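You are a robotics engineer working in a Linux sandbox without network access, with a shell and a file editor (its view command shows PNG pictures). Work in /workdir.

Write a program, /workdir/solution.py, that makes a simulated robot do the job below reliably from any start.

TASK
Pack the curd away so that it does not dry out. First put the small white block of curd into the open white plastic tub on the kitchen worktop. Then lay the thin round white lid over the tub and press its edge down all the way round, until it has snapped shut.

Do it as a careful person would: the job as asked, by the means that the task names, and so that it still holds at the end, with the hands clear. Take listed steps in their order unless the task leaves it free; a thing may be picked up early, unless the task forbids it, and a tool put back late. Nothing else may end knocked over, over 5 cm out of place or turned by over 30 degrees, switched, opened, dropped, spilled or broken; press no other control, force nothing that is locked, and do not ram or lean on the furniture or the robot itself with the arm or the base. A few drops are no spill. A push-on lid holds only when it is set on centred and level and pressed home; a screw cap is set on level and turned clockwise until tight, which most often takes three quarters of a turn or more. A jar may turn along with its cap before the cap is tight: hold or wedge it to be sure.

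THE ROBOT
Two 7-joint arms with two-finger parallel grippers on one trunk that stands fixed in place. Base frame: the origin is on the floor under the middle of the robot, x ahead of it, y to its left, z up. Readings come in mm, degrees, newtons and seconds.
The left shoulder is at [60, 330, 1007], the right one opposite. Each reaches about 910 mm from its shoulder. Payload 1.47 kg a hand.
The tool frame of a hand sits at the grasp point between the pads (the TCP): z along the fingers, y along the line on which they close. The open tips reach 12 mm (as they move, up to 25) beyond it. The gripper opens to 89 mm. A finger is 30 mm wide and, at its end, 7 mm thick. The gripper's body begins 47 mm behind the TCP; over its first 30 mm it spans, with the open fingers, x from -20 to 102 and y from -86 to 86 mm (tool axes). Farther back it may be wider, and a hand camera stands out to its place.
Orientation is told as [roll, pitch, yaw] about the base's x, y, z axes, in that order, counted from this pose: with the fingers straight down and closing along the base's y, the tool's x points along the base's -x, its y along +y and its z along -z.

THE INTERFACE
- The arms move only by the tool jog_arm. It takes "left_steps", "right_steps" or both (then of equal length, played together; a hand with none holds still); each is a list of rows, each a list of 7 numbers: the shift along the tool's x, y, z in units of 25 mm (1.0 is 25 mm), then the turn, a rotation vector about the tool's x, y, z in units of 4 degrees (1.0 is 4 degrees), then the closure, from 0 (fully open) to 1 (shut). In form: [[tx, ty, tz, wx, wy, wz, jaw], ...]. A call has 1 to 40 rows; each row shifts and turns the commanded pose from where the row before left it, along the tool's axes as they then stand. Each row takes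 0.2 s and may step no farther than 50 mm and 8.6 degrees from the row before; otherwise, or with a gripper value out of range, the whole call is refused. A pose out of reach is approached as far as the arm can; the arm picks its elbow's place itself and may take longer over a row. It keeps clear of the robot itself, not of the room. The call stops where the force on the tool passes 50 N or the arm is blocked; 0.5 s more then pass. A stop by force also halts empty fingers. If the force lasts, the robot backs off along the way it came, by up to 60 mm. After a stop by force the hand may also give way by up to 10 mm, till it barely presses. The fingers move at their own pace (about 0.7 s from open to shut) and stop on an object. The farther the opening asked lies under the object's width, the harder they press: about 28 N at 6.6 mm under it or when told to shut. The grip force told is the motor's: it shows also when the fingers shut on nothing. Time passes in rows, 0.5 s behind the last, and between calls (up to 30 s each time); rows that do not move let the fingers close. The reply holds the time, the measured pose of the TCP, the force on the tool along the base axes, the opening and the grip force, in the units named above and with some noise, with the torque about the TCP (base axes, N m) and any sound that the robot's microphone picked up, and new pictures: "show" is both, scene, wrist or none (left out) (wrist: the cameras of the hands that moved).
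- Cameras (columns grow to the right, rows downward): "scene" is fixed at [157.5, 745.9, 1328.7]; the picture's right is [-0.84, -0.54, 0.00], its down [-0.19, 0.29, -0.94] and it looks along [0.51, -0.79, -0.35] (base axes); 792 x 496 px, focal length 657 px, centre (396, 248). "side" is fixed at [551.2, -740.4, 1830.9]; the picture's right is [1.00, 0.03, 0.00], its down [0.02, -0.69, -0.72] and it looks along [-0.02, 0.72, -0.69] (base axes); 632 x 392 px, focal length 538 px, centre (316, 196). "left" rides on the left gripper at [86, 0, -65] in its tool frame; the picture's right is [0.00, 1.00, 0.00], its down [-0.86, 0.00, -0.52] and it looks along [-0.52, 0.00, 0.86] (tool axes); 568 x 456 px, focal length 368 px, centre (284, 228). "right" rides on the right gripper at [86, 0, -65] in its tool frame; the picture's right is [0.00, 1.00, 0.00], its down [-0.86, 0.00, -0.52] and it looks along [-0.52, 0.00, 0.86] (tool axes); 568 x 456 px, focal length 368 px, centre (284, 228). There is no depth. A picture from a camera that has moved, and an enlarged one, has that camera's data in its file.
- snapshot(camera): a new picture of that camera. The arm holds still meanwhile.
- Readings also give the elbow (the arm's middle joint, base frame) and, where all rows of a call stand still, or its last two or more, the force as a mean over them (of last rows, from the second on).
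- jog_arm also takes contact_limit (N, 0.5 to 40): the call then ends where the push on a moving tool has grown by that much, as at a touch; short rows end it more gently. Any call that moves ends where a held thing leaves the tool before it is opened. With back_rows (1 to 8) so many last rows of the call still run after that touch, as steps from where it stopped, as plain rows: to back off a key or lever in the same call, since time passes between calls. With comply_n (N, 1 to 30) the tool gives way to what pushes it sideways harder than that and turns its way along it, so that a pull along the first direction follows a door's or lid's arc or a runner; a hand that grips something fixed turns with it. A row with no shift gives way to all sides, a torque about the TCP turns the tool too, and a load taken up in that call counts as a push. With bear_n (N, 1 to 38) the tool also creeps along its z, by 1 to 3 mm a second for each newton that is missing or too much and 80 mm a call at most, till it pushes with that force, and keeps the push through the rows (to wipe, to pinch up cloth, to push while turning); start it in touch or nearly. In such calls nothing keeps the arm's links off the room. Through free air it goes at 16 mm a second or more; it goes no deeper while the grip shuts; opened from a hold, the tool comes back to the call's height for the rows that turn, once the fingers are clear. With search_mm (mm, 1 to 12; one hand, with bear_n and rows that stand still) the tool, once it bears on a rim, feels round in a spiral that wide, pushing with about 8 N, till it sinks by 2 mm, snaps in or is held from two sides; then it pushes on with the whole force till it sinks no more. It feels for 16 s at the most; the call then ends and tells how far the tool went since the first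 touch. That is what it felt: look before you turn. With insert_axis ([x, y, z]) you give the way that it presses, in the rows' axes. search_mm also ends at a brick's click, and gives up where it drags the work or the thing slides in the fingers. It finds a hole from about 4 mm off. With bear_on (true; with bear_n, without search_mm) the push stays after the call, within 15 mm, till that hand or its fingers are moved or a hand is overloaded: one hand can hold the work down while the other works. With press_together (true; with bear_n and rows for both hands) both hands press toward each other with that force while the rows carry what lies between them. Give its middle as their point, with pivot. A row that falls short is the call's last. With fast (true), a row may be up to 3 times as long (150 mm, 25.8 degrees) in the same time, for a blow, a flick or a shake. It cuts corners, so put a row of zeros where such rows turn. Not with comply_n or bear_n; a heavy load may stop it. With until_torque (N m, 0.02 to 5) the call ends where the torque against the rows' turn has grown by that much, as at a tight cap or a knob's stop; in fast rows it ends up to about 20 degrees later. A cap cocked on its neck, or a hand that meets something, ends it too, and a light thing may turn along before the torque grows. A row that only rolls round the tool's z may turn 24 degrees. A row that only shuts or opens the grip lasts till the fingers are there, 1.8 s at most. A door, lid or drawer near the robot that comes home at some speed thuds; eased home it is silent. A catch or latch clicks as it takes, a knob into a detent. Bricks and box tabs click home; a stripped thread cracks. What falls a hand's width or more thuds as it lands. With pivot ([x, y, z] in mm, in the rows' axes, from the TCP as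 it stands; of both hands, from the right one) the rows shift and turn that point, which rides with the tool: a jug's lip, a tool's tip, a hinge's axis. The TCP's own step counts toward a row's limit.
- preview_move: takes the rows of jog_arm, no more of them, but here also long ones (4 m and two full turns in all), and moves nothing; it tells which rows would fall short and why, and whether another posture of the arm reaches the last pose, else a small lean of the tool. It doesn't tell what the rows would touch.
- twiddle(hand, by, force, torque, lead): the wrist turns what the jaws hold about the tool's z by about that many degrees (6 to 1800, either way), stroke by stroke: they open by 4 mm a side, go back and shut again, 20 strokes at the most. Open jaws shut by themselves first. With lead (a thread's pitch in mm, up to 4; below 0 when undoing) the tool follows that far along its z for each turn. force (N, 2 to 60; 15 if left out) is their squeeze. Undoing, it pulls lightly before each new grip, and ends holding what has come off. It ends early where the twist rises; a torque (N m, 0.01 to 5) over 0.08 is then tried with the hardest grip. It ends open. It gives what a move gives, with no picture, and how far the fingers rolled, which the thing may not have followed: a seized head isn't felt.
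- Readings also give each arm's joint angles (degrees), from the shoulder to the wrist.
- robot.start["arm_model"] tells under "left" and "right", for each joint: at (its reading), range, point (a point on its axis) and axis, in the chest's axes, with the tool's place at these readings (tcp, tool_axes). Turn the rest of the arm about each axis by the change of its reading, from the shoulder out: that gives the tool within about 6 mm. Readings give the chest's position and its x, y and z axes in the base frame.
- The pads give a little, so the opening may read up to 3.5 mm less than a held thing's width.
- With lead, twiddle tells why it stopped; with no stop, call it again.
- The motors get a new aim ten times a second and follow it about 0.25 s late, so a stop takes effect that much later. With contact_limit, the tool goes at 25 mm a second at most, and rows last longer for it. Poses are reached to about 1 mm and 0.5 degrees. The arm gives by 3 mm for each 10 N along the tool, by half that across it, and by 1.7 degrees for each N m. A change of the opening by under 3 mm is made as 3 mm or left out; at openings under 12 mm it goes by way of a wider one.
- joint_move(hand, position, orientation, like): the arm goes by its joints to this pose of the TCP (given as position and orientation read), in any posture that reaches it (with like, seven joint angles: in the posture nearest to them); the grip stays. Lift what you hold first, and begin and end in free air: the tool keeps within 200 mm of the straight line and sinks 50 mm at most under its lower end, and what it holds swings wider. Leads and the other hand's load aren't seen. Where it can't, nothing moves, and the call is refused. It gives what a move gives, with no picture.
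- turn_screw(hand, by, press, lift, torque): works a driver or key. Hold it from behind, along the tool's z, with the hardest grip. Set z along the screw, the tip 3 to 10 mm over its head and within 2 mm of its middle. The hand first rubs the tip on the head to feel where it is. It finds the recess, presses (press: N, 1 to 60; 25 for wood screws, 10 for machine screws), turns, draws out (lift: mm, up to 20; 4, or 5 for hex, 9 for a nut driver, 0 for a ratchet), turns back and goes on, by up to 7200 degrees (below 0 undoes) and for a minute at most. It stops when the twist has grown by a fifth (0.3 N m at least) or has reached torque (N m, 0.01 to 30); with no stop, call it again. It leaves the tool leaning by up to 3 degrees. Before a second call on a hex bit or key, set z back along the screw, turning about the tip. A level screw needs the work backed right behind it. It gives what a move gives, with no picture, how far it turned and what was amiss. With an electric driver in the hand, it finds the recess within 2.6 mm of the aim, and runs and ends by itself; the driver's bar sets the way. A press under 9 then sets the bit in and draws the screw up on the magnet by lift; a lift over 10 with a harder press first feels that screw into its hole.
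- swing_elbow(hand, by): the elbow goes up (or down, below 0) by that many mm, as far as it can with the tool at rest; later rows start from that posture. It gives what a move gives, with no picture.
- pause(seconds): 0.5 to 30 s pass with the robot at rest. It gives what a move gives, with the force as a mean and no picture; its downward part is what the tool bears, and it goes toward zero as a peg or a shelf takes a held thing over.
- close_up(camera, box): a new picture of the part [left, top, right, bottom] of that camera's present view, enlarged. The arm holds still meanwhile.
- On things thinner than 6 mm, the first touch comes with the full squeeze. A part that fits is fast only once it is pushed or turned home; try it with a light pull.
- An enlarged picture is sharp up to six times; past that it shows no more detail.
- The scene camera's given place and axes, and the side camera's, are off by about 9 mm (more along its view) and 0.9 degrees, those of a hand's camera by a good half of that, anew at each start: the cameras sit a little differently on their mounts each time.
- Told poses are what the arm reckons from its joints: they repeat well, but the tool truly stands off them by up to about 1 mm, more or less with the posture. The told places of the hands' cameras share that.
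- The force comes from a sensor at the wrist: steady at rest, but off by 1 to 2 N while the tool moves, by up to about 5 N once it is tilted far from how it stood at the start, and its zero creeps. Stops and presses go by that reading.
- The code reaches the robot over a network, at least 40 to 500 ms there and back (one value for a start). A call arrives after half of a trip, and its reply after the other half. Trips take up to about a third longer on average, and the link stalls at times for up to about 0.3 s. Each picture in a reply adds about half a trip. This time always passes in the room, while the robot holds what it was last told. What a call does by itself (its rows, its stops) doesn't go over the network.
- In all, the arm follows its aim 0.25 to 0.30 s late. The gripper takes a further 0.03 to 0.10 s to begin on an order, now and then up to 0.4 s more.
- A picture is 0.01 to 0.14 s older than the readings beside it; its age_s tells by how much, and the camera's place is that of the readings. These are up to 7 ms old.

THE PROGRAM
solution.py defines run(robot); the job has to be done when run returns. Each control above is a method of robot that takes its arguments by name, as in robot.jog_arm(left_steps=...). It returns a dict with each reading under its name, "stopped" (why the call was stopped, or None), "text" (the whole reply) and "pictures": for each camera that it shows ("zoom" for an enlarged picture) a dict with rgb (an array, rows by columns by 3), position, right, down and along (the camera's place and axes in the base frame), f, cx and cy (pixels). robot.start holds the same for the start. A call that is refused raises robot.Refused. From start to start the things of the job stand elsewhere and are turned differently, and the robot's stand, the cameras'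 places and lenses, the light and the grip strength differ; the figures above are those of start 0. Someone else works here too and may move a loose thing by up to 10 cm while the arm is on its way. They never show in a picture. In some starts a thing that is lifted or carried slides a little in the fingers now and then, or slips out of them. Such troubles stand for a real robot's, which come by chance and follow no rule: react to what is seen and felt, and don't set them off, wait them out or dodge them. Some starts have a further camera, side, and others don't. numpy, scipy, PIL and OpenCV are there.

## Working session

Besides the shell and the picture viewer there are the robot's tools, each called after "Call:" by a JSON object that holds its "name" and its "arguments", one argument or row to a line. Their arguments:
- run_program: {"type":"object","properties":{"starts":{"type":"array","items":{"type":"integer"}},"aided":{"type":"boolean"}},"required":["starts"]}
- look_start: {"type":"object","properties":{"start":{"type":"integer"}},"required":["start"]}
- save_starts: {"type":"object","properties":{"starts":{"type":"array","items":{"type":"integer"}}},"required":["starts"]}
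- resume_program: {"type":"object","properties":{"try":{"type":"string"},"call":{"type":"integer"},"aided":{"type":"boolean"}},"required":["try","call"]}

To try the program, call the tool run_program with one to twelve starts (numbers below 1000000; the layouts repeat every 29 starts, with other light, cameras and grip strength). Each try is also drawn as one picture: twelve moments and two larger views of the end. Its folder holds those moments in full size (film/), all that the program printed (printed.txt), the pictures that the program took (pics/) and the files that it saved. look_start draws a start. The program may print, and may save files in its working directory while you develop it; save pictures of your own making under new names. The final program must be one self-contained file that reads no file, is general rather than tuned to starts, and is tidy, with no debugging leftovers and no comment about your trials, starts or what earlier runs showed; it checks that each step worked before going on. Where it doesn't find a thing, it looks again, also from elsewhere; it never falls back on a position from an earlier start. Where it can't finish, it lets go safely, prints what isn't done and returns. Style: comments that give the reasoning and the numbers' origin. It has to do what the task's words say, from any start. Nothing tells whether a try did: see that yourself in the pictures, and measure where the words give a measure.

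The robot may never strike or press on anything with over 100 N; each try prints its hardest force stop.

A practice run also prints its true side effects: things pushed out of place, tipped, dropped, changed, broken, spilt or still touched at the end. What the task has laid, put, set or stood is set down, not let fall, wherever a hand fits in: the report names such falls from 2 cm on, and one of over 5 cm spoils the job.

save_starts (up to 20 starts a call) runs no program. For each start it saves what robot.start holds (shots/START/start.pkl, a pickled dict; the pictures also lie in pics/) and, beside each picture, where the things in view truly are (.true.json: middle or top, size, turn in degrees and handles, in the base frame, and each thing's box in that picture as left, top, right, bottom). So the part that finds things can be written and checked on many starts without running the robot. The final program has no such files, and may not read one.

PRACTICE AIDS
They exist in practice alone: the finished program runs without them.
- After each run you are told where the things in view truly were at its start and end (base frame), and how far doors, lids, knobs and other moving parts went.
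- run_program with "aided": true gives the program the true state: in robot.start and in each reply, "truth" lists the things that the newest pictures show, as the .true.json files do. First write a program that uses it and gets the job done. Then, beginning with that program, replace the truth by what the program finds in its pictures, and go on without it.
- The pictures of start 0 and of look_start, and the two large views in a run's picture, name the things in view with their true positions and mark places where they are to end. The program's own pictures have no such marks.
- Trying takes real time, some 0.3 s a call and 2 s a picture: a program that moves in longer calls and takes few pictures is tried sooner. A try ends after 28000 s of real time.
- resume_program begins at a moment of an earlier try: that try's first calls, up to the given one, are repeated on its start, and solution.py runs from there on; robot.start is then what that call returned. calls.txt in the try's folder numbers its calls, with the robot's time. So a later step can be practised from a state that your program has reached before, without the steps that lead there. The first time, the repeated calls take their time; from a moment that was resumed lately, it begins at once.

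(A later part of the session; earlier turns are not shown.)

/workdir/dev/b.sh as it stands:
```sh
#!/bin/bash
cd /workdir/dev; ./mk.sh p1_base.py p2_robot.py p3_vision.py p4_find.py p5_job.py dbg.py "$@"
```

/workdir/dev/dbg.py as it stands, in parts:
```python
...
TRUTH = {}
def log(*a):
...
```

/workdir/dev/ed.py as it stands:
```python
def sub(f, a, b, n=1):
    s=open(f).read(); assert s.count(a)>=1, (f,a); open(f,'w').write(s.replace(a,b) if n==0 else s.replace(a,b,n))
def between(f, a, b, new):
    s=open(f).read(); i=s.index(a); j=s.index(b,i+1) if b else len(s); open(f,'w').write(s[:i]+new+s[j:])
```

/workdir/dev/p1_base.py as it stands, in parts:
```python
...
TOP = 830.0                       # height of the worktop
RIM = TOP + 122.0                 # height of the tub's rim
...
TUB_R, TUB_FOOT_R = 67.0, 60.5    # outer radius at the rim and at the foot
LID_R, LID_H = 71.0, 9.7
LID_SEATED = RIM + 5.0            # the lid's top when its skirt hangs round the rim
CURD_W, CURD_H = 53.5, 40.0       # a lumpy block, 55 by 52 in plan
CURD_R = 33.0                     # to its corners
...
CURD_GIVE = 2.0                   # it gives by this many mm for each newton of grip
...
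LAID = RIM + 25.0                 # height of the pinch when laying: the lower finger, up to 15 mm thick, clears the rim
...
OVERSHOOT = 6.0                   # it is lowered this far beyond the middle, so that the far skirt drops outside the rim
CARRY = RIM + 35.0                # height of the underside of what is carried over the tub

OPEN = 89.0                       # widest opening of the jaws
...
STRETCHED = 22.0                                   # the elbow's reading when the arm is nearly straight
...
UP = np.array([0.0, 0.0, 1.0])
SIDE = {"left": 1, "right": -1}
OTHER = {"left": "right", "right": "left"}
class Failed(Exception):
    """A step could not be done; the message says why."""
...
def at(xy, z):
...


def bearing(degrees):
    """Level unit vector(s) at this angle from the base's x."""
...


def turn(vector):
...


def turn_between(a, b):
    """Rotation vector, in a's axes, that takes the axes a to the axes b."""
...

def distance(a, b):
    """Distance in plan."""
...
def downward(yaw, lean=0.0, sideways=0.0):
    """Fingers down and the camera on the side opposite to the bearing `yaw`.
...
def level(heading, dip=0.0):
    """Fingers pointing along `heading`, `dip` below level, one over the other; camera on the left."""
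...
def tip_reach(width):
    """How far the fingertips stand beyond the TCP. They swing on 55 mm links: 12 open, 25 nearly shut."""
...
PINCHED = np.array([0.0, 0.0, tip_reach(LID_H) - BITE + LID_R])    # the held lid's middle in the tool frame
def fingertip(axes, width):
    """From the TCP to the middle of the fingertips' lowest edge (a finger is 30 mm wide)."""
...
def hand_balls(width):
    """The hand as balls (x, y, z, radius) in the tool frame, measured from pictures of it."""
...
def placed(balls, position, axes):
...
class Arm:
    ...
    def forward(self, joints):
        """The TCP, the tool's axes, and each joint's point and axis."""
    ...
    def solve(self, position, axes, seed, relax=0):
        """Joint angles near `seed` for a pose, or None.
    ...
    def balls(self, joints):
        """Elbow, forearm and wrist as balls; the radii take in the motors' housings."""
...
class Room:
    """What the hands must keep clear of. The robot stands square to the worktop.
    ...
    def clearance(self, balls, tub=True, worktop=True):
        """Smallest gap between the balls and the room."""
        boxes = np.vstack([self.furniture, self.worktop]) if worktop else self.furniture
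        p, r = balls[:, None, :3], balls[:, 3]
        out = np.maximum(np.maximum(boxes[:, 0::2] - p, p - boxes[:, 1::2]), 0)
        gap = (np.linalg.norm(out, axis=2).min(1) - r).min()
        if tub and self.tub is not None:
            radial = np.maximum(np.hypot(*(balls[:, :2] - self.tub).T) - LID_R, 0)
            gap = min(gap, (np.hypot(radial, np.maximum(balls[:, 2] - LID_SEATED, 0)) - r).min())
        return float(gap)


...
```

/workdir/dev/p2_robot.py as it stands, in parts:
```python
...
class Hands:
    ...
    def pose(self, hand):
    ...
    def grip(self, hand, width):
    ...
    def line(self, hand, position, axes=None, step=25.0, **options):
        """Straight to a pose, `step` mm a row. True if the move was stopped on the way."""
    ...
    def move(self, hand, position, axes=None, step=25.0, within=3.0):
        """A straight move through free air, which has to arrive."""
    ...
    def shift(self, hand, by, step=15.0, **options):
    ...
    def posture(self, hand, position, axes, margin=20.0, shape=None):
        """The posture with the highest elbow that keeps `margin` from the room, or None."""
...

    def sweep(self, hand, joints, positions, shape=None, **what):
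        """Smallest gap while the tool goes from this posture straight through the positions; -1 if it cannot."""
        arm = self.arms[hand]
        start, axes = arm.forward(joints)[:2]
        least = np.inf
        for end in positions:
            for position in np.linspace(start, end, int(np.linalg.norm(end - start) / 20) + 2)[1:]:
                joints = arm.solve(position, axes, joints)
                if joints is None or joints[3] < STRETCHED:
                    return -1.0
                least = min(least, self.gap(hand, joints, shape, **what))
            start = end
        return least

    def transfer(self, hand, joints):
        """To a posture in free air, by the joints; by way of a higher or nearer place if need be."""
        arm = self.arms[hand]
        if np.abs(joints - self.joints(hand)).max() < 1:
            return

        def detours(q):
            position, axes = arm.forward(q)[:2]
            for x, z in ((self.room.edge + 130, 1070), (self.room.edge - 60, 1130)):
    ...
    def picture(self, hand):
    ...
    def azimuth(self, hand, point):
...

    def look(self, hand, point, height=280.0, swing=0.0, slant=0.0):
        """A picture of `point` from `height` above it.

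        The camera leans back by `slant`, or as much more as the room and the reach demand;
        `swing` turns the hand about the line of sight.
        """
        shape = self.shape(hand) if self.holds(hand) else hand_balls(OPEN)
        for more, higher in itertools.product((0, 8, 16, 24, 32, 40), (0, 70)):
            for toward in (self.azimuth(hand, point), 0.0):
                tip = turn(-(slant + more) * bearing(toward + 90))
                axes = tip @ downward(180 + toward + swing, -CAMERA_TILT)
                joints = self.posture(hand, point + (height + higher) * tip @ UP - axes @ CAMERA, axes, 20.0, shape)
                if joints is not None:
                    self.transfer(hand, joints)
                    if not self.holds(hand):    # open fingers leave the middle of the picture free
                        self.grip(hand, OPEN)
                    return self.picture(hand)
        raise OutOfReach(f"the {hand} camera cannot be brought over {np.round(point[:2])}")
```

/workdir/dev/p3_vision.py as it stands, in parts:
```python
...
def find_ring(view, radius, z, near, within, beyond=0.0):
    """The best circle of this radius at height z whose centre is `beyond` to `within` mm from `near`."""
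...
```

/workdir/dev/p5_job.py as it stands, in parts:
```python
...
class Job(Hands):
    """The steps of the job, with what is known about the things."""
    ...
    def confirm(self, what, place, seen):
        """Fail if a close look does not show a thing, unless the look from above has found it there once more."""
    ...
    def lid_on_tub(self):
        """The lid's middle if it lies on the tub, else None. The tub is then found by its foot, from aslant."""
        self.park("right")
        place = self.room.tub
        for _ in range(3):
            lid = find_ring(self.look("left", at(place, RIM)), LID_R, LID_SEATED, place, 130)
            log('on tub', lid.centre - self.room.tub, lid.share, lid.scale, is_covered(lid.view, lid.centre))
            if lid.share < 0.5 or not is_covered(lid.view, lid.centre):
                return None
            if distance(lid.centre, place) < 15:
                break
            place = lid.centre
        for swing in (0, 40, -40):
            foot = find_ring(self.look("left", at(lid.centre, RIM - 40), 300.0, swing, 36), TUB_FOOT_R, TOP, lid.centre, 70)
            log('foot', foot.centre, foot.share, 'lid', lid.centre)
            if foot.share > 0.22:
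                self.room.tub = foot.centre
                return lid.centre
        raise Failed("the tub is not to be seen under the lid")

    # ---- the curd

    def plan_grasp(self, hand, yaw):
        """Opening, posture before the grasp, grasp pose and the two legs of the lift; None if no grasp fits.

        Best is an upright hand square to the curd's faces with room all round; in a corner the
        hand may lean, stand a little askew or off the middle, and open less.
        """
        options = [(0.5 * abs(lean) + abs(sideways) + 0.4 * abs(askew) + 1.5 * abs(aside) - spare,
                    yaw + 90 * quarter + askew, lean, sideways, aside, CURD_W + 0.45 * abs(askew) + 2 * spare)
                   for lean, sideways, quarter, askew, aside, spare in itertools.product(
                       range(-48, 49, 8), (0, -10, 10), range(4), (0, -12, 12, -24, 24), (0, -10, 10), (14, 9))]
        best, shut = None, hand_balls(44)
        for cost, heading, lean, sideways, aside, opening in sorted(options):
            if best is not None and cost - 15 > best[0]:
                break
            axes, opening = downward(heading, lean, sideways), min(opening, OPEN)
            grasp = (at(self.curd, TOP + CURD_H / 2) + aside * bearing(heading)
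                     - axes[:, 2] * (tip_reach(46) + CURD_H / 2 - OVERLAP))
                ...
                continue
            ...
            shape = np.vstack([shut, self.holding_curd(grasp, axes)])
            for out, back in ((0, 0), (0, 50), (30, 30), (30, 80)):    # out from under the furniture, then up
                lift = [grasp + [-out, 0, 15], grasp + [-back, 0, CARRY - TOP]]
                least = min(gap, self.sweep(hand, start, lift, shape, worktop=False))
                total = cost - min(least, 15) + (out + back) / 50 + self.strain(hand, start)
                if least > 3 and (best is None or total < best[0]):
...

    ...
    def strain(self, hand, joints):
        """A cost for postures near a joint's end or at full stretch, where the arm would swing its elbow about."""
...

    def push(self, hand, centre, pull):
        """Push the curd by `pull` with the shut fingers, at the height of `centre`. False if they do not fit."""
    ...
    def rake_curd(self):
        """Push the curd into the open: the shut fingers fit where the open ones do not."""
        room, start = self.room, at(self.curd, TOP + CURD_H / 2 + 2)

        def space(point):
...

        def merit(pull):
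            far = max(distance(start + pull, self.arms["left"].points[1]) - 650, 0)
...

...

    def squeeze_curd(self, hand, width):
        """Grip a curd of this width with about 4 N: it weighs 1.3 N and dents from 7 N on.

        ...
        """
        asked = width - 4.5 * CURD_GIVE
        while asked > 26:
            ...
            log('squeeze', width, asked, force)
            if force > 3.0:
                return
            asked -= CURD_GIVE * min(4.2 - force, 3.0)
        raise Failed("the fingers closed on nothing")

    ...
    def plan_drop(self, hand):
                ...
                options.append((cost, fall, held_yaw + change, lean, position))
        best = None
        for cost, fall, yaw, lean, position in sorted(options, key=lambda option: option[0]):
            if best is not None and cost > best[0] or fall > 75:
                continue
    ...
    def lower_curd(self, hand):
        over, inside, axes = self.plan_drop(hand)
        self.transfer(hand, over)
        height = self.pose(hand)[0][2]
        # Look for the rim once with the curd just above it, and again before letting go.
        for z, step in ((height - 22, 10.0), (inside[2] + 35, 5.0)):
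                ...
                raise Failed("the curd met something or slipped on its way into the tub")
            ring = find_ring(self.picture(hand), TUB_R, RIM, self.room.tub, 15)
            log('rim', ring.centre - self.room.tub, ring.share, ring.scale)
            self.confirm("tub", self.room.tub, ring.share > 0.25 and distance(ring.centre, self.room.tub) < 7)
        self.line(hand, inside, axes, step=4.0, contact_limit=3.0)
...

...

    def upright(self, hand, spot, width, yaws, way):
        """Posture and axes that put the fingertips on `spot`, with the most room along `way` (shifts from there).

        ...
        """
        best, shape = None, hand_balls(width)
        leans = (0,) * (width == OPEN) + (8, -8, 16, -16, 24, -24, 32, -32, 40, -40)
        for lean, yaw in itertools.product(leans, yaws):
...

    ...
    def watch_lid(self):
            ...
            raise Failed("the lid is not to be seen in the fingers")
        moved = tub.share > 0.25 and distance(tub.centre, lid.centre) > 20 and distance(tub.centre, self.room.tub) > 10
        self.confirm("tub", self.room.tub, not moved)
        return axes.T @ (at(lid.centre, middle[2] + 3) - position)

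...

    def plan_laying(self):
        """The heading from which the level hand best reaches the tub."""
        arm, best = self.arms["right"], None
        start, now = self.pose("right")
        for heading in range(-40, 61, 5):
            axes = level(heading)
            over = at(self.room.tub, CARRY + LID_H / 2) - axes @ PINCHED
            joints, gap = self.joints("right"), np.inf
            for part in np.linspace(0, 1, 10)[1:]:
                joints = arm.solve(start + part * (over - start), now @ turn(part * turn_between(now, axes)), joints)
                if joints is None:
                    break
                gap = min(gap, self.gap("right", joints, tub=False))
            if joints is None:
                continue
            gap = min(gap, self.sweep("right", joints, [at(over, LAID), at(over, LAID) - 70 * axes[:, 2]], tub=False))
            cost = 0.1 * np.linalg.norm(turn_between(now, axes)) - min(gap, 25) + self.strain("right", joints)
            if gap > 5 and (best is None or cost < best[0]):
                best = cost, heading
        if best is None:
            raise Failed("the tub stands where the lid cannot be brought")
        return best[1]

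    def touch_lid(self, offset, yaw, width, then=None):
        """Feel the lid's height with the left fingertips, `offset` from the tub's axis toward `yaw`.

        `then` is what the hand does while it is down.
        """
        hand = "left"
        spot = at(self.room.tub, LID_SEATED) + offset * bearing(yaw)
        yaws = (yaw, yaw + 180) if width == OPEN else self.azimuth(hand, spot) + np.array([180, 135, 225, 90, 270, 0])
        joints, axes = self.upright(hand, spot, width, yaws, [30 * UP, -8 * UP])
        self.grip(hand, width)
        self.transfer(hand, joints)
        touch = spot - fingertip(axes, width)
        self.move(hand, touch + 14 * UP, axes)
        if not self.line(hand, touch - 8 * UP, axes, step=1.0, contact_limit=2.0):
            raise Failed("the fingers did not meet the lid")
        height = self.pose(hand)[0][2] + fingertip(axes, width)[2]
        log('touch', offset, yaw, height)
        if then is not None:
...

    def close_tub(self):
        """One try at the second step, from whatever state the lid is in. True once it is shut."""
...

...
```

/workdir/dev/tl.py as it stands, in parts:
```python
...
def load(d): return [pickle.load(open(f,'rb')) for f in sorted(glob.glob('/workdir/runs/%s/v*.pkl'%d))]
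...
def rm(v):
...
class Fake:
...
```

View /tmp/a.png

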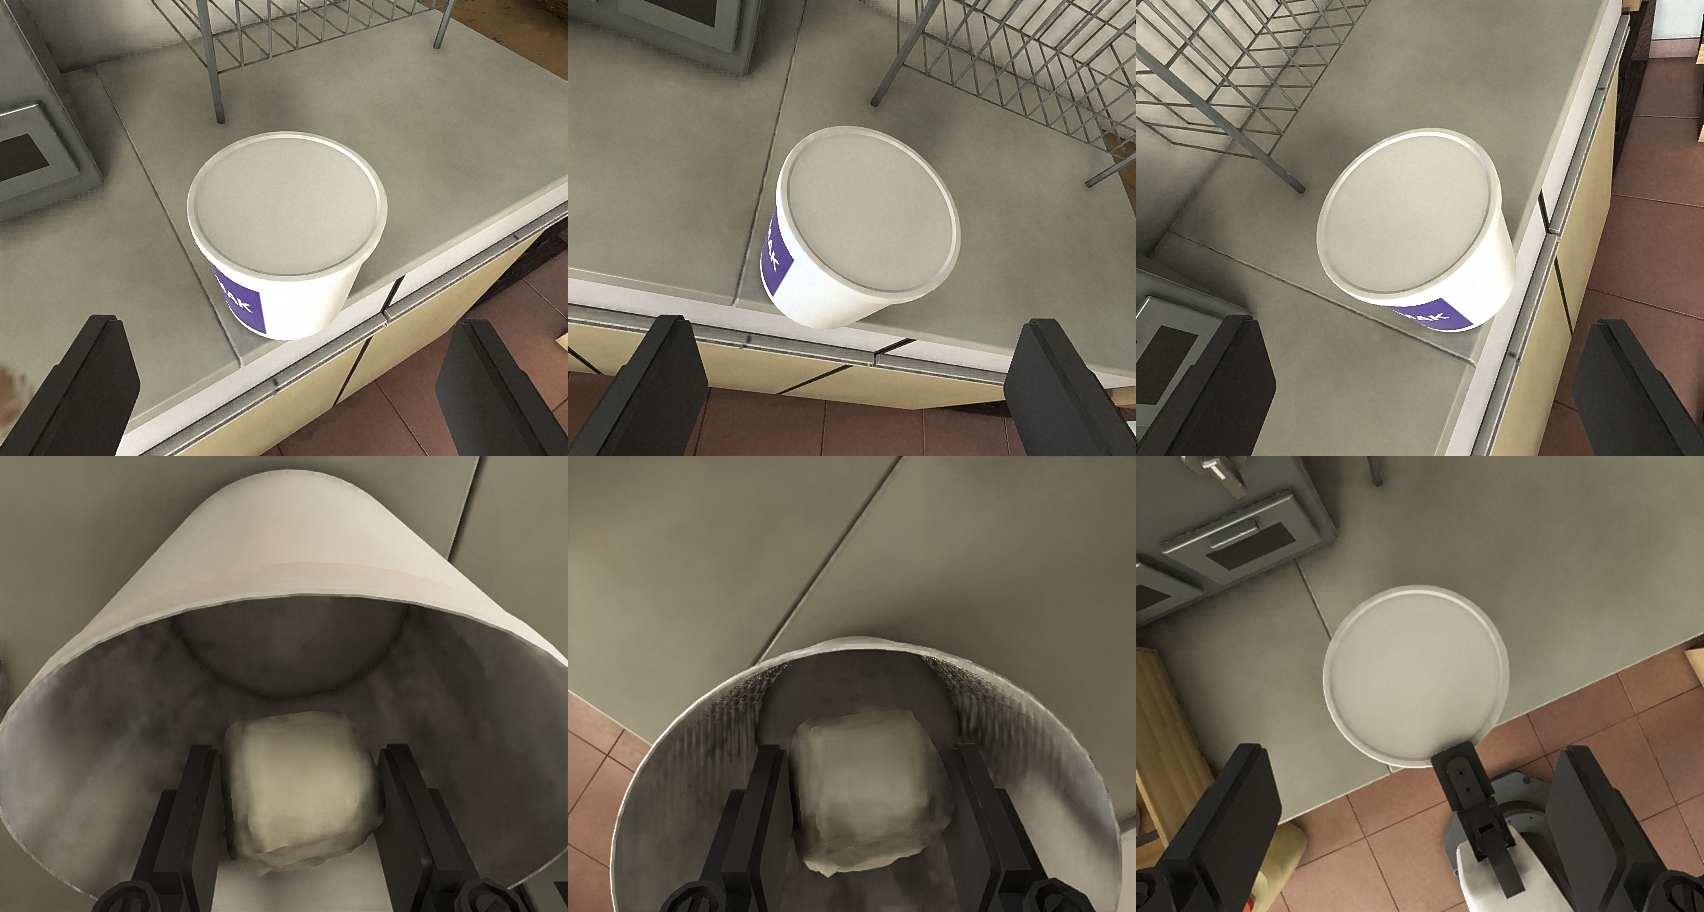

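```bash
cd /workdir/dev
cat > /tmp/p.py <<'EOF'
import sys; sys.path.insert(0,'/workdir/dev')
from ed import *
f='/workdir/dev/p1_base.py'
sub(f,'''            radial = np.maximum(np.hypot(*(balls[:, :2] - self.tub).T) - LID_R, 0)
''','''            wall = np.interp(balls[:, 2], [TOP, RIM], [TUB_FOOT_R, TUB_R]) + 1
            radial = np.maximum(np.hypot(*(balls[:, :2] - self.tub).T) - wall, 0)
''')
sub(f,'''CARRY = RIM''','''TWIST = 14.0                      # a lid that binds is turned this far either way
CARRY = RIM''')
f='/workdir/dev/p2_robot.py'
between(f,'    def sweep','    def transfer','''    def sweep(self, hand, joints, positions, shape=None, axes=None, **what):
        """Smallest gap while the tool goes from this posture straight through the positions; -1 if it cannot.

        On the first leg it turns to `axes`, if they are given.
        """
        arm = self.arms[hand]
        start, now = arm.forward(joints)[:2]
        spin, least = np.zeros(3) if axes is None else turn_between(now, axes), np.inf
        for end in positions:
            count = int(max(np.linalg.norm(end - start) / 20, np.linalg.norm(spin) / 10)) + 1
            for position in np.linspace(start, end, count + 1)[1:]:
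                now = now @ turn(spin / count)
                joints = arm.solve(position, now, joints)
                if joints is None or joints[3] < STRETCHED:
                    return -1.0
                least = min(least, self.gap(hand, joints, shape, **what))
            start, spin = end, np.zeros(3)
        return least

''')
sub(f,'height=280.0, swing=0.0, slant=0.0):','height=280.0, swing=0.0, slant=0.0, around=0.0):')
sub(f,'''        `swing` turns the hand about the line of sight.
''','''        `swing` turns the hand about the line of sight, `around` takes it round the point.
''')
sub(f,'for toward in (self.azimuth(hand, point), 0.0):','for toward in (self.azimuth(hand, point) + around, 0.0):')
f='/workdir/dev/p5_job.py'
between(f,'        for swing in (0, 40, -40):','    # ---- the curd','''        for around in (0, -55, 45):    # the white foot does not show against the worktop's white front
            view = self.look("left", at(lid.centre, RIM - 40), 300.0, slant=36, around=around)
            foot = find_ring(view, TUB_FOOT_R, TOP, lid.centre, 60)
            log('foot', foot.centre, foot.share, 'lid', lid.centre)
            if foot.share > 0.22:
                self.room.tub = foot.centre
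                break
        else:
            self.room.tub = lid.centre
        return lid.centre

''')
sub(f,'''(0, -12, 12, -24, 24), (0, -10, 10), (14, 9))]
        best, shut = None, hand_balls(44)
''','''range(-36, 37, 12), (0, -10, 10), (14, 9))]
        out = max(30 * bearing(np.arange(0, 360, 30.0)), key=lambda shift: self.space(self.curd + shift[:2]))
        best, shut = None, hand_balls(44)
''')
sub(f,'''            for out, back in ((0, 0), (0, 50), (30, 30), (30, 80)):    # out from under the furniture, then up
                lift = [grasp + [-out, 0, 15], grasp + [-back, 0, CARRY - TOP]]
''','''            for free, back in itertools.product((0, 1), (0, 50)):    # out of a corner first, if need be, then up
                lift = [grasp + free * out + 15 * UP, grasp + free * out + [-back, 0, CARRY - TOP]]
''')
sub(f,'(out + back) / 50','free + back / 50')
sub(f,'''    def plan_grasp(self''','''    def space(self, place):
        """How much room the curd would have round it at this place on the worktop."""
        gap = self.room.clearance(np.array([[*place[:2], TOP + CURD_H / 2, CURD_R]]), worktop=False)
        gap = min(gap, place[0] - self.room.edge - 25)
        return gap if self.lid is None else min(gap, distance(place, self.lid) - LID_R - CURD_R)

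    def plan_grasp(self''')
between(f,'''        room, start = self.room, at(self.curd, TOP + CURD_H / 2 + 2)''','''        def merit(pull)''','''        space, start = self.space, at(self.curd, TOP + CURD_H / 2 + 2)

''')
sub(f,'asked = width - 4.5 * CURD_GIVE','asked = width - 3.0 - 4.5 * CURD_GIVE    # the first 3 mm are the outline\'s lumps')
sub(f,'if force > 3.0:','if force > 3.4:')
sub(f,'min(4.2 - force, 3.0)','min(4.6 - force, 3.0)')
sub(f,'with about 4 N','with 4 to 5 N')
sub(f,'''        self.transfer(hand, over)
        height = self.pose(hand)[0][2]
''','''        above = self.arms[hand].forward(over)[0]
        if self.sweep(hand, self.joints(hand), [above, inside], axes=axes, tub=False) > 6:
            self.move(hand, above, axes, step=15.0)    # slowly: a curd that slips should not be flung at the tub
        else:
            self.transfer(hand, over)
        height = above[2]
''')
sub(f,'''TUB_R, RIM, self.room.tub, 15)''','''TUB_R, RIM, self.room.tub, 20)''')
sub(f,'''ring.share > 0.25 and distance(ring.centre, self.room.tub) < 7)''','''ring.share > 0.25 and distance(ring.centre, self.room.tub) < 10)''')
sub(f,'''        moved = tub.share > 0.25 and distance(tub.centre, lid.centre) > 20 and distance(tub.centre, self.room.tub) > 10
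        self.confirm("tub", self.room.tub, not moved)
''','''        self.confirm("tub", self.room.tub, tub.share < 0.42 or distance(tub.centre, lid.centre) < 20)    # no rim beside the lid
''')
between(f,'    def plan_laying','    def close_tub','''    def plan_laying(self):
        """The heading from which the level hand best reaches the tub."""
        best, now = None, self.pose("right")[1]
        for heading in range(-40, 61, 5):
            axes = level(heading)
            over = at(self.room.tub, CARRY + LID_H / 2) - axes @ PINCHED
            way = [over, at(over, LAID), at(over, LAID) - 70 * axes[:, 2]]
            gap = self.sweep("right", self.joints("right"), way, axes=axes, tub=False)
            joints = self.arms["right"].solve(over, axes, self.joints("right")) if gap > 5 else None
            if joints is not None:
                cost = 0.1 * np.linalg.norm(turn_between(now, axes)) - min(gap, 25) + self.strain("right", joints)
                if best is None or cost < best[0]:
                    best = cost, heading
        if best is None:
            raise Failed("the tub stands where the lid cannot be brought")
        return best[1]

    def touch_lid(self, offset, yaw, width, then=None, twist=0.0):
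        """Feel the lid's height with the left fingertips, `offset` from the tub's axis toward `yaw`.

        `then` is what the hand does while it is down, turning by up to `twist`.
        """
        hand, room = "left", self.room
        spot = at(room.tub, LID_SEATED) + offset * bearing(yaw)
        yaws = (yaw, yaw + 180) if width == OPEN else self.azimuth(hand, spot) + np.array([180, 135, 225, 90, 270, 0])
        joints, axes = self.upright(hand, spot, width, yaws, [70 * UP, -8 * UP], twist)
        self.grip(hand, width)
        self.transfer(hand, joints)
        if self.snapped:    # each press shifts the light tub by a millimetre or so
            lid = find_ring(self.picture(hand), LID_R, LID_SEATED, room.tub, 20)
            log('hover', lid.centre - room.tub, lid.share, lid.scale, 'true', np.array(TRUTH['cream tub cap']['centre'][:2]) - room.tub if TRUTH else '')
            seen = lid.share > 0.4 and distance(lid.centre, room.tub) < 8
            self.confirm("lid", room.tub, seen)
            if seen:
                spot, room.tub = spot + at(lid.centre - room.tub, 0), lid.centre
        touch = spot - fingertip(axes, width)
        self.move(hand, touch + 14 * UP, axes)
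        if not self.line(hand, touch - 8 * UP, axes, step=1.0, contact_limit=2.0):
            raise Failed("the fingers did not meet the lid")
        height = self.pose(hand)[0][2] + fingertip(axes, width)[2]
        log('touch', offset, yaw, height)
        if then is not None:
            then()
        self.shift(hand, 45 * UP)
        return height

    def seat_lid(self, lid):
        """One try at making the lid's skirt drop all round the rim. True if it has.

        The skirt has under 1 mm of play. Any farther off, it hangs outside the rim on one side and
        lies on it, 5 mm higher, on the other. Held down lightly on the low side, drawn toward the
        middle and twisted to and fro, the lid catches the rim there and the rest falls into place.
        """
        off = lid - self.room.tub
        length = np.linalg.norm(off)
        if length < 4:    # too little for the camera to tell the side
            if self.touch_lid(0.0, 0.0, 20.0) < LID_SEATED + 2:
                return True
            heights = [self.touch_lid(48.0, yaw, 20.0) for yaw in (0, 90, 180, 270)]
            off, length = np.array([heights[2] - heights[0], heights[3] - heights[1]]), 0.0
        low = np.degrees(np.arctan2(off[1], off[0]))
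        pull = -min(1.5 * length + 6, 30) * bearing(low)    # the fingers slip by a third of the way or more

        def wiggle():
            axis, (position, axes) = at(self.room.tub, 0), self.pose("left")
            for part, angle in ((0.3, TWIST), (0.75, -TWIST), (1.0, 0.0)):
                spin = turn(UP * angle)
                goal = at(axis + spin @ (position - axis) + part * pull, self.pose("left")[0][2])
                self.line("left", goal, spin @ axes, step=0.7, bear_n=2.5)

        self.touch_lid(25.0, low, OPEN, wiggle, TWIST)
        return False

    def press(self, offset, yaw, force):
        """Press straight down with both open fingertips; gives the lid's height before it."""
        def bear_down():
            met = self.shift("left", -24 * UP, step=1.0, contact_limit=force)
            if not met and self.state["left_contact_force"][2] < force / 2:
                raise Failed("the lid gave way under the fingers")

        if bearing(yaw)[0] < 0:    # the push has to stay over the worktop
            offset = min(offset, max(self.room.tub[0] - self.room.edge - 15, 0) / -bearing(yaw)[0])
        return self.touch_lid(offset, yaw, OPEN, bear_down)

    def press_shut(self):
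        """Press across the lid, then two points of its edge at a time, all the way round."""
        for force in (26.0, 34.0):    # it snaps at about 20 N; a push on one side alone would only rock it
            if not self.snapped:
                self.press(0.0, self.azimuth("left", self.room.tub), force)
        if not self.snapped:
            raise Failed("the lid does not snap")
        # Fingers 89 mm apart and 40 mm from the middle stand on the lid's edge, over the tub's
        # rim, while their joint push stays within the tub's foot and cannot tip it.
        while self.unpressed:
            if self.press(40.0, self.unpressed[0], 26.0) > LID_SEATED + 2.5:
                raise Failed("the lid's edge stood up")
            self.unpressed.pop(0)

''')
sub(f,'def upright(self, hand, spot, width, yaws, way):','def upright(self, hand, spot, width, yaws, way, twist=0.0):')
sub(f,'''        best, shape = None, hand_balls(width)
        leans =''','''        best = None
        shape = np.vstack([placed(hand_balls(width), 0, turn(UP * angle)) for angle in {-twist, 0.0, twist}])
        leans =''')
EOF
python3 /tmp/p.py; ./b.sh
cat > t22.py <<'EOF'
from tl import *
import tl
tl.log=lambda *a: None
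cases=[]
for d,n in (('030_start1',1),('030_start5',5),('030_start9',9),('031_start0',0),('031_start1',1)):
    v=load(d)[-1]
    j=Job(Fake(n)); j.room=rm(v); j.curd=v['curd']; j.lid=v['lid']
    t=time.time(); p=j.plan_grasp('left',v['truth']['curd block']['yaw']%90)
    print(d,round(time.time()-t,1), p and (p[0],p[2]-at(j.curd,850),p[3][:,2],p[3][:,1],p[4][0]-p[2]))
rng=np.random.default_rng(1); j=Job(Fake(5)); n=0;T=[]; bad=0; right=0
class Pushed(Exception): pass
def park(h): raise Pushed()
j.park=park
while n<80:
    e=rng.choice([525,575]); seam=rng.choice([0,100,150,200]); crate=seam+rng.uniform(170,295)
    j.room=Room(e,crate,seam); j.room.tub=np.array([e+rng.uniform(55,200),seam+rng.uniform(-130,30)])
    j.curd=np.array([e+rng.uniform(25,310),rng.uniform(-150,crate)]); j.lid=None
    c=j.room.clearance(np.array([[*j.curd,850,33]]),worktop=False)
    if not -7<c<12: continue
    n+=1; t=time.time(); yaw=rng.uniform(0,90)
    if j.plan_grasp('left',yaw) is None:
        right+=1
        if j.plan_grasp('right',yaw) is None:
            try: j.rake_curd()
            except Pushed: r='push'
            except Failed: r='NONE'
            print(r,'e+%.0f y %.0f'%(j.curd[0]-e,j.curd[1]),e,'crate-%.0f stereo%+.0f rack%+.0f tub %.0f'%(crate-j.curd[1],j.curd[1]-j.room.stereo,j.curd[1]-seam+113,distance(j.curd,j.room.tub)),j.room.tub-j.curd,round(yaw),round(time.time()-t,1))
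    T.append(time.time()-t)
print(right,np.mean(T),max(T))
EOF
python3 t22.py
```

```text
030_start1 0.1 (81.5, array([-5.36, -0.19, 12.05]), array([ 0.41,  0.01, -0.91]), array([-0.03,  1.  ,  0.  ]), array([-30.,   0.,  15.]))
030_start5 0.7 (89.0, array([-6.5 , -2.59, 14.41]), array([ 0.41,  0.16, -0.9 ]), array([-0.67,  0.72, -0.17]), array([ 0.,  0., 15.]))
030_start9 0.5 (76.9, array([-14.04,  -6.25,  12.05]), array([ 0.37,  0.17, -0.91]), array([-0.41,  0.91,  0.  ]), array([-30.,   0.,  15.]))
031_start0 0.1 (89.0, array([ 1.66,  5.1 , 12.05]), array([-0.13, -0.39, -0.91]), array([ 0.95, -0.31,  0.  ]), array([15.  , 25.98, 15.  ]))
031_start1 0.1 (86.9, array([ 1.57,  5.13, 12.05]), array([-0.12, -0.39, -0.91]), array([ 0.96, -0.29,  0.  ]), array([15.  , 25.98, 15.  ]))
NONE e+240 y 157 525 crate-264 stereo-24 rack+70 tub 134 [-105.06  -82.95] 30 1.5
NONE e+266 y -95 575 crate-386 stereo-146 rack+18 tub 154 [-153.16   12.4 ] 66 2.4
NONE e+182 y 144 575 crate-234 stereo+6 rack+57 tub 107 [-102.74  -30.07] 45 1.6
NONE e+179 y 54 575 crate-305 stereo-65 rack+67 tub 99 [-92.96 -32.62] 32 1.8
NONE e+221 y 13 525 crate-332 stereo-92 rack+26 tub 96 [-93.41  23.26] 55 1.5
NONE e+270 y 15 525 crate-371 stereo-131 rack+28 tub 101 [-99.79  16.92] 31 1.5
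NONE e+127 y 226 575 crate-120 stereo+120 rack+189 tub 90 [-25.92 -86.01] 4 1.7
NONE e+183 y 14 575 crate-256 stereo-16 rack+27 tub 97 [-96.8    2.78] 59 1.7
NONE e+213 y 58 525 crate-192 stereo+48 rack+171 tub 91 [-66.56 -61.68] 15 1.6
NONE e+267 y -39 575 crate-282 stereo-42 rack+74 tub 94 [-76.81  54.57] 86 1.5
NONE e+221 y 220 525 crate-247 stereo-7 rack+133 tub 151 [-120.9   -90.19] 58 2.9
NONE e+307 y 99 575 crate-280 stereo-40 rack+62 tub 143 [-119.61  -77.76] 74 1.3
NONE e+161 y -52 575 crate-292 stereo-52 rack+61 tub 89 [-84.04 -30.53] 84 1.9
NONE e+217 y 111 575 crate-70 stereo+170 rack+224 tub 113 [ -20.94 -111.35] 19 1.5
NONE e+221 y 42 525 crate-166 stereo+74 rack+155 tub 117 [-106.58  -48.62] 34 1.6
NONE e+295 y 177 575 crate-271 stereo-31 rack+90 tub 199 [-197.03   28.45] 41 1.8
NONE e+175 y -50 525 crate-297 stereo-57 rack+63 tub 89 [-83.83 -29.61] 66 1.9
NONE e+254 y 142 525 crate-275 stereo-35 rack+105 tub 142 [-114.33  -83.81] 53 1.7
NONE e+202 y 106 575 crate-251 stereo-11 rack+119 tub 102 [-92.59 -43.28] 41 1.5
NONE e+214 y 57 575 crate-316 stereo-76 rack+70 tub 96 [-91.07  30.86] 8 1.7
NONE e+176 y 130 575 crate-301 stereo-61 rack+43 tub 98 [-95.59 -19.53] 89 1.9
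NONE e+236 y 130 525 crate-264 stereo-24 rack+143 tub 123 [-101.37  -69.01] 16 1.7
29 0.8574857741594315 4.06980299949646
```

```bash
cd /workdir/dev; cat > t23.py <<'EOF'
from tl import *
import tl, collections
tl.log=lambda *a: None
j=Job(Fake(5))
e=525; j.curd=np.array([700.,-50]); crate=247; seam=0
j.room=Room(e,crate,seam); j.room.tub=j.curd+[-83.83,-29.61]; j.lid=None
start=at(j.curd,852); space=j.space
print('space',space(start))
def merit(pull):
    far = max(distance(start + pull, j.arms["left"].points[1]) - 650, 0)
    return min(space(start + pull), 70) - 0.3 * far - 0.05 * np.linalg.norm(pull)
pulls = [length * bearing(a) for a in range(0, 360, 15) for length in (50, 90, 130)]
for pull in sorted(pulls, key=merit, reverse=True):
    free = min(space(start + part * pull) for part in np.linspace(0, 1, 8)) > min(space(start) - 3, 5)
    if not (free and merit(pull)>merit(0*UP)+5): continue
    C=collections.Counter(); shape, way = hand_balls(0.0), pull / np.linalg.norm(pull); centre=start; bestgap=-99
    for lean, quarter, sideways in itertools.product((0, 12, -12, 24, -24, 36, -36, 48, -48), range(4), (0, 1)):
        yaw = np.degrees(np.arctan2(way[1], way[0])) + 90 * quarter
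        axes = downward(yaw, 0, lean) if sideways else downward(yaw, lean)
        tips = placed(shape[shape[:, 2] > tip_reach(0.0) - 5], 0, axes)
        touch = centre - tips[(tips[:, :3] @ way).argmax(), 2] * UP
        balls = placed(shape, touch - at(centre, 0), axes)
        balls = balls[balls[:, 2] - balls[:, 3] < TOP + CURD_H]
        along, across = balls[:, :3] @ way, balls[:, :3] @ np.cross(UP, way)
        inside = (balls[:, 3] + CURD_R) ** 2 - across ** 2
        if not (inside > 0).any() or abs(tips[:, :3].mean(0) @ np.cross(UP, way)) > 20: C['side']+=1; continue
        touch = touch - way * (along + np.sqrt(np.abs(inside)))[inside > 0].max()
        behind, end = touch - 8 * way, touch + pull
        g=min(j.room.clearance(placed(shape, p, axes), worktop=False) for p in (behind, end)); bestgap=max(bestgap,g)
        if g < 4: C['hand']+=1; continue
        for hand in SIDE:
            above = j.posture(hand, behind + 45 * UP, axes, 4.0, shape)
            if above is None: C['posture']+=1; continue
            if j.sweep(hand, above, [behind, end, end + 50 * UP], shape, worktop=False) < 4: C['sweep']+=1; continue
            C['ok']+=1
    print(pull[:2],round(merit(pull)),dict(C),round(bestgap))
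EOF
python3 t23.py
```

```text
space -6.65988778809804
[-33.65 125.57] 59 {'hand': 72} -7
[-65.   112.58] 41 {'hand': 72} 0
[-23.29  86.93] 21 {'hand': 72} -9
[  0. 130.] 21 {'hand': 72} -10
[ 0. 90.] 18 {'hand': 72} -13
[-45.    77.94] 9 {'hand': 72} -11
[12.94 48.3 ] 1 {'hand': 72} -6
[ 0. 50.] -3 {'hand': 72} -8
[ 48.3  -12.94] -8 {'hand': 72} -14
[25.  43.3] -10 {'hand': 72} -8
[-12.94  48.3 ] -11 {'hand': 72} -3
[23.29 86.93] -11 {'hand': 72} -6
[50.  0.] -11 {'hand': 72} -10
[ 43.3 -25. ] -14 {'hand': 72} -12
[  33.65 -125.57] -16 {'hand': 72} 0
[35.36 35.36] -17 {'hand': 72} -12
[48.3  12.94] -18 {'hand': 72} -18
[43.3 25. ] -19 {'hand': 72} -19
[ 45.   -77.94] -20 {'hand': 72} -10
[-25.   43.3] -20 {'hand': 72} -10
[ 33.65 125.57] -21 {'hand': 72} -17
[ 35.36 -35.36] -22 {'hand': 72} -13
[ 23.29 -86.93] -27 {'hand': 72} -10
[ 25.  -43.3] -30 {'hand': 72} -11
```

```bash
cd /workdir/dev; cat > /tmp/p.py <<'EOF'
import sys; sys.path.insert(0,'/workdir/dev')
from ed import *
f='/workdir/dev/p5_job.py'
between(f,'    def push(self','    def squeeze_curd','''    def plan_push(self, pull):
        """Hand, posture, axes and first touch for pushing the curd by `pull` with shut fingers; None if they do not fit."""
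        shape, way = hand_balls(0.0), pull / np.linalg.norm(pull)
        heading, tips = np.degrees(np.arctan2(way[1], way[0])), shape[:, 2] > tip_reach(0.0) - 5
        leans = [0 * UP] + [lean * bearing(a) for lean in (15, 30, 45, 55) for a in range(0, 360, 30)]
        for lean, roll in itertools.product(leans, (90, 270, 45, 135, 225, 315, 0, 180)):    # best a finger's flat ahead
            axes = turn(lean) @ downward(heading + roll)
            # The fingertips go low down on the curd's middle line, and back along it until the hand just touches.
            balls = placed(shape, 0, axes)
            touch = at(self.curd - balls[tips, :2].mean(0), TOP + 12 - balls[tips, 2].min())
            balls = placed(shape, touch - at(self.curd, 0), axes)
            balls = balls[balls[:, 2] - balls[:, 3] < TOP + CURD_H]
            inside = (balls[:, 3] + CURD_R) ** 2 - (balls[:, :3] @ np.cross(UP, way)) ** 2
            touch -= way * (balls[:, :3] @ way + np.sqrt(np.abs(inside)))[inside > 0].max()
            stops = [touch - 5 * way, touch + pull, touch + pull - 40 * axes[:, 2]]
            if any(self.room.clearance(placed(shape, stop, axes)) < 3 for stop in stops):
                continue
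            for hand in SIDE:
                above = self.posture(hand, stops[0] - 50 * axes[:, 2], axes, 3.0, shape)
                if above is not None and self.sweep(hand, above, stops, shape) > 3:
                    return hand, above, axes, stops
        return None

    def rake_curd(self):
        """Push the curd into the open: the shut fingers fit where the open ones do not."""
        start = at(self.curd, 0)

        def merit(pull):
            far = max(distance(start + pull, self.arms["left"].points[1]) - 650, 0)
            return min(self.space(start + pull), 70) - 0.3 * far - 0.05 * np.linalg.norm(pull)

        pulls = [length * bearing(a) for a in range(0, 360, 15) for length in (60, 110)]
        for pull in sorted(pulls, key=merit, reverse=True):
            least = min(self.space(start + part * pull) for part in np.linspace(0, 1, 8))
            if least > min(self.space(start) - 3, 5) and merit(pull) > merit(0 * UP) + 5:
                plan = self.plan_push(pull)
                if plan is not None:
                    break
        else:
            raise Failed("the curd lies where neither a grasp nor a push fits")
        hand, above, axes, (behind, end, _) = plan
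        self.park(OTHER[hand])
        self.grip(hand, 0.0)
        self.transfer(hand, above)
        if not self.line(hand, behind, axes, step=3.0, contact_limit=3.0):
            self.line(hand, end, axes, step=3.0, contact_limit=5.0)
            self.curd = (start + pull)[:2]
        self.shift(hand, -45 * axes[:, 2])

''')
sub(f,'Hand, posture, axes and first touch for','Hand, posture, axes and stops for')
EOF
python3 /tmp/p.py; ./b.sh; sed -i '/^for d,n in/,/^    print(d,round/d' t22.py; python3 t22.py
```

```text
NONE e+240 y 157 525 crate-264 stereo-24 rack+70 tub 134 [-105.06  -82.95] 30 1.6
push e+266 y -95 575 crate-386 stereo-146 rack+18 tub 154 [-153.16   12.4 ] 66 1.9
NONE e+182 y 144 575 crate-234 stereo+6 rack+57 tub 107 [-102.74  -30.07] 45 1.8
NONE e+179 y 54 575 crate-305 stereo-65 rack+67 tub 99 [-92.96 -32.62] 32 2.1
push e+221 y 13 525 crate-332 stereo-92 rack+26 tub 96 [-93.41  23.26] 55 1.7
NONE e+270 y 15 525 crate-371 stereo-131 rack+28 tub 101 [-99.79  16.92] 31 1.6
NONE e+127 y 226 575 crate-120 stereo+120 rack+189 tub 90 [-25.92 -86.01] 4 2.0
NONE e+183 y 14 575 crate-256 stereo-16 rack+27 tub 97 [-96.8    2.78] 59 1.8
NONE e+213 y 58 525 crate-192 stereo+48 rack+171 tub 91 [-66.56 -61.68] 15 1.7
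NONE e+267 y -39 575 crate-282 stereo-42 rack+74 tub 94 [-76.81  54.57] 86 1.6
push e+221 y 220 525 crate-247 stereo-7 rack+133 tub 151 [-120.9   -90.19] 58 2.7
NONE e+307 y 99 575 crate-280 stereo-40 rack+62 tub 143 [-119.61  -77.76] 74 1.4
push e+161 y -52 575 crate-292 stereo-52 rack+61 tub 89 [-84.04 -30.53] 84 2.1
NONE e+217 y 111 575 crate-70 stereo+170 rack+224 tub 113 [ -20.94 -111.35] 19 1.7
NONE e+221 y 42 525 crate-166 stereo+74 rack+155 tub 117 [-106.58  -48.62] 34 1.8
NONE e+295 y 177 575 crate-271 stereo-31 rack+90 tub 199 [-197.03   28.45] 41 2.0
NONE e+175 y -50 525 crate-297 stereo-57 rack+63 tub 89 [-83.83 -29.61] 66 2.3
NONE e+254 y 142 525 crate-275 stereo-35 rack+105 tub 142 [-114.33  -83.81] 53 1.9
NONE e+202 y 106 575 crate-251 stereo-11 rack+119 tub 102 [-92.59 -43.28] 41 1.6
NONE e+214 y 57 575 crate-316 stereo-76 rack+70 tub 96 [-91.07  30.86] 8 1.8
NONE e+176 y 130 575 crate-301 stereo-61 rack+43 tub 98 [-95.59 -19.53] 89 2.1
NONE e+236 y 130 525 crate-264 stereo-24 rack+143 tub 123 [-101.37  -69.01] 16 1.8
29 0.9115510225296021 4.145221710205078
```

```bash
cd /workdir/dev; cat > t24.py <<'EOF'
from tl import *
import tl
tl.log=lambda *a: None
rng=np.random.default_rng(2); j=Job(Fake(5)); n=0;T=[]; bad=0; right=0
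class Pushed(Exception): pass
def park(h): raise Pushed()
j.park=park
while n<120:
    e=rng.choice([525,525,525,575]); seam=rng.choice([0,100,150,200]); crate=seam+rng.uniform(170,295)
    j.room=Room(e,crate,seam); j.room.tub=None
    j.curd=np.array([e+rng.uniform(25,340),rng.uniform(-150,crate)]); j.lid=None
    c=j.room.clearance(np.array([[*j.curd,850,33]]),worktop=False)
    if not -7<c<12 or j.curd[0]>880: continue
    n+=1; t=time.time(); yaw=rng.uniform(0,90)
    if j.plan_grasp('left',yaw) is None:
        right+=1
        if j.plan_grasp('right',yaw) is None:
            try: j.rake_curd()
            except Pushed: r='push'
            except Failed: r='NONE'
            print(r,'e+%.0f y %.0f'%(j.curd[0]-e,j.curd[1]),e,'crate-%.0f stereo%+.0f rack%+.0f'%(crate-j.curd[1],j.curd[1]-j.room.stereo,j.curd[1]-seam+113),round(yaw),round(c),round(time.time()-t,1))
    T.append(time.time()-t)
print(right,np.mean(T),max(T))
EOF
python3 t24.py
```

```text
NONE e+327 y -67 525 crate-282 stereo-42 rack+46 62 6 1.2
NONE e+327 y 28 525 crate-296 stereo-56 rack+41 30 8 1.2
NONE e+330 y -78 525 crate-274 stereo-34 rack+35 59 -2 1.2
NONE e+309 y 75 525 crate-280 stereo-40 rack+38 74 4 1.2
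4 0.2763651728630066 1.245387315750122
```

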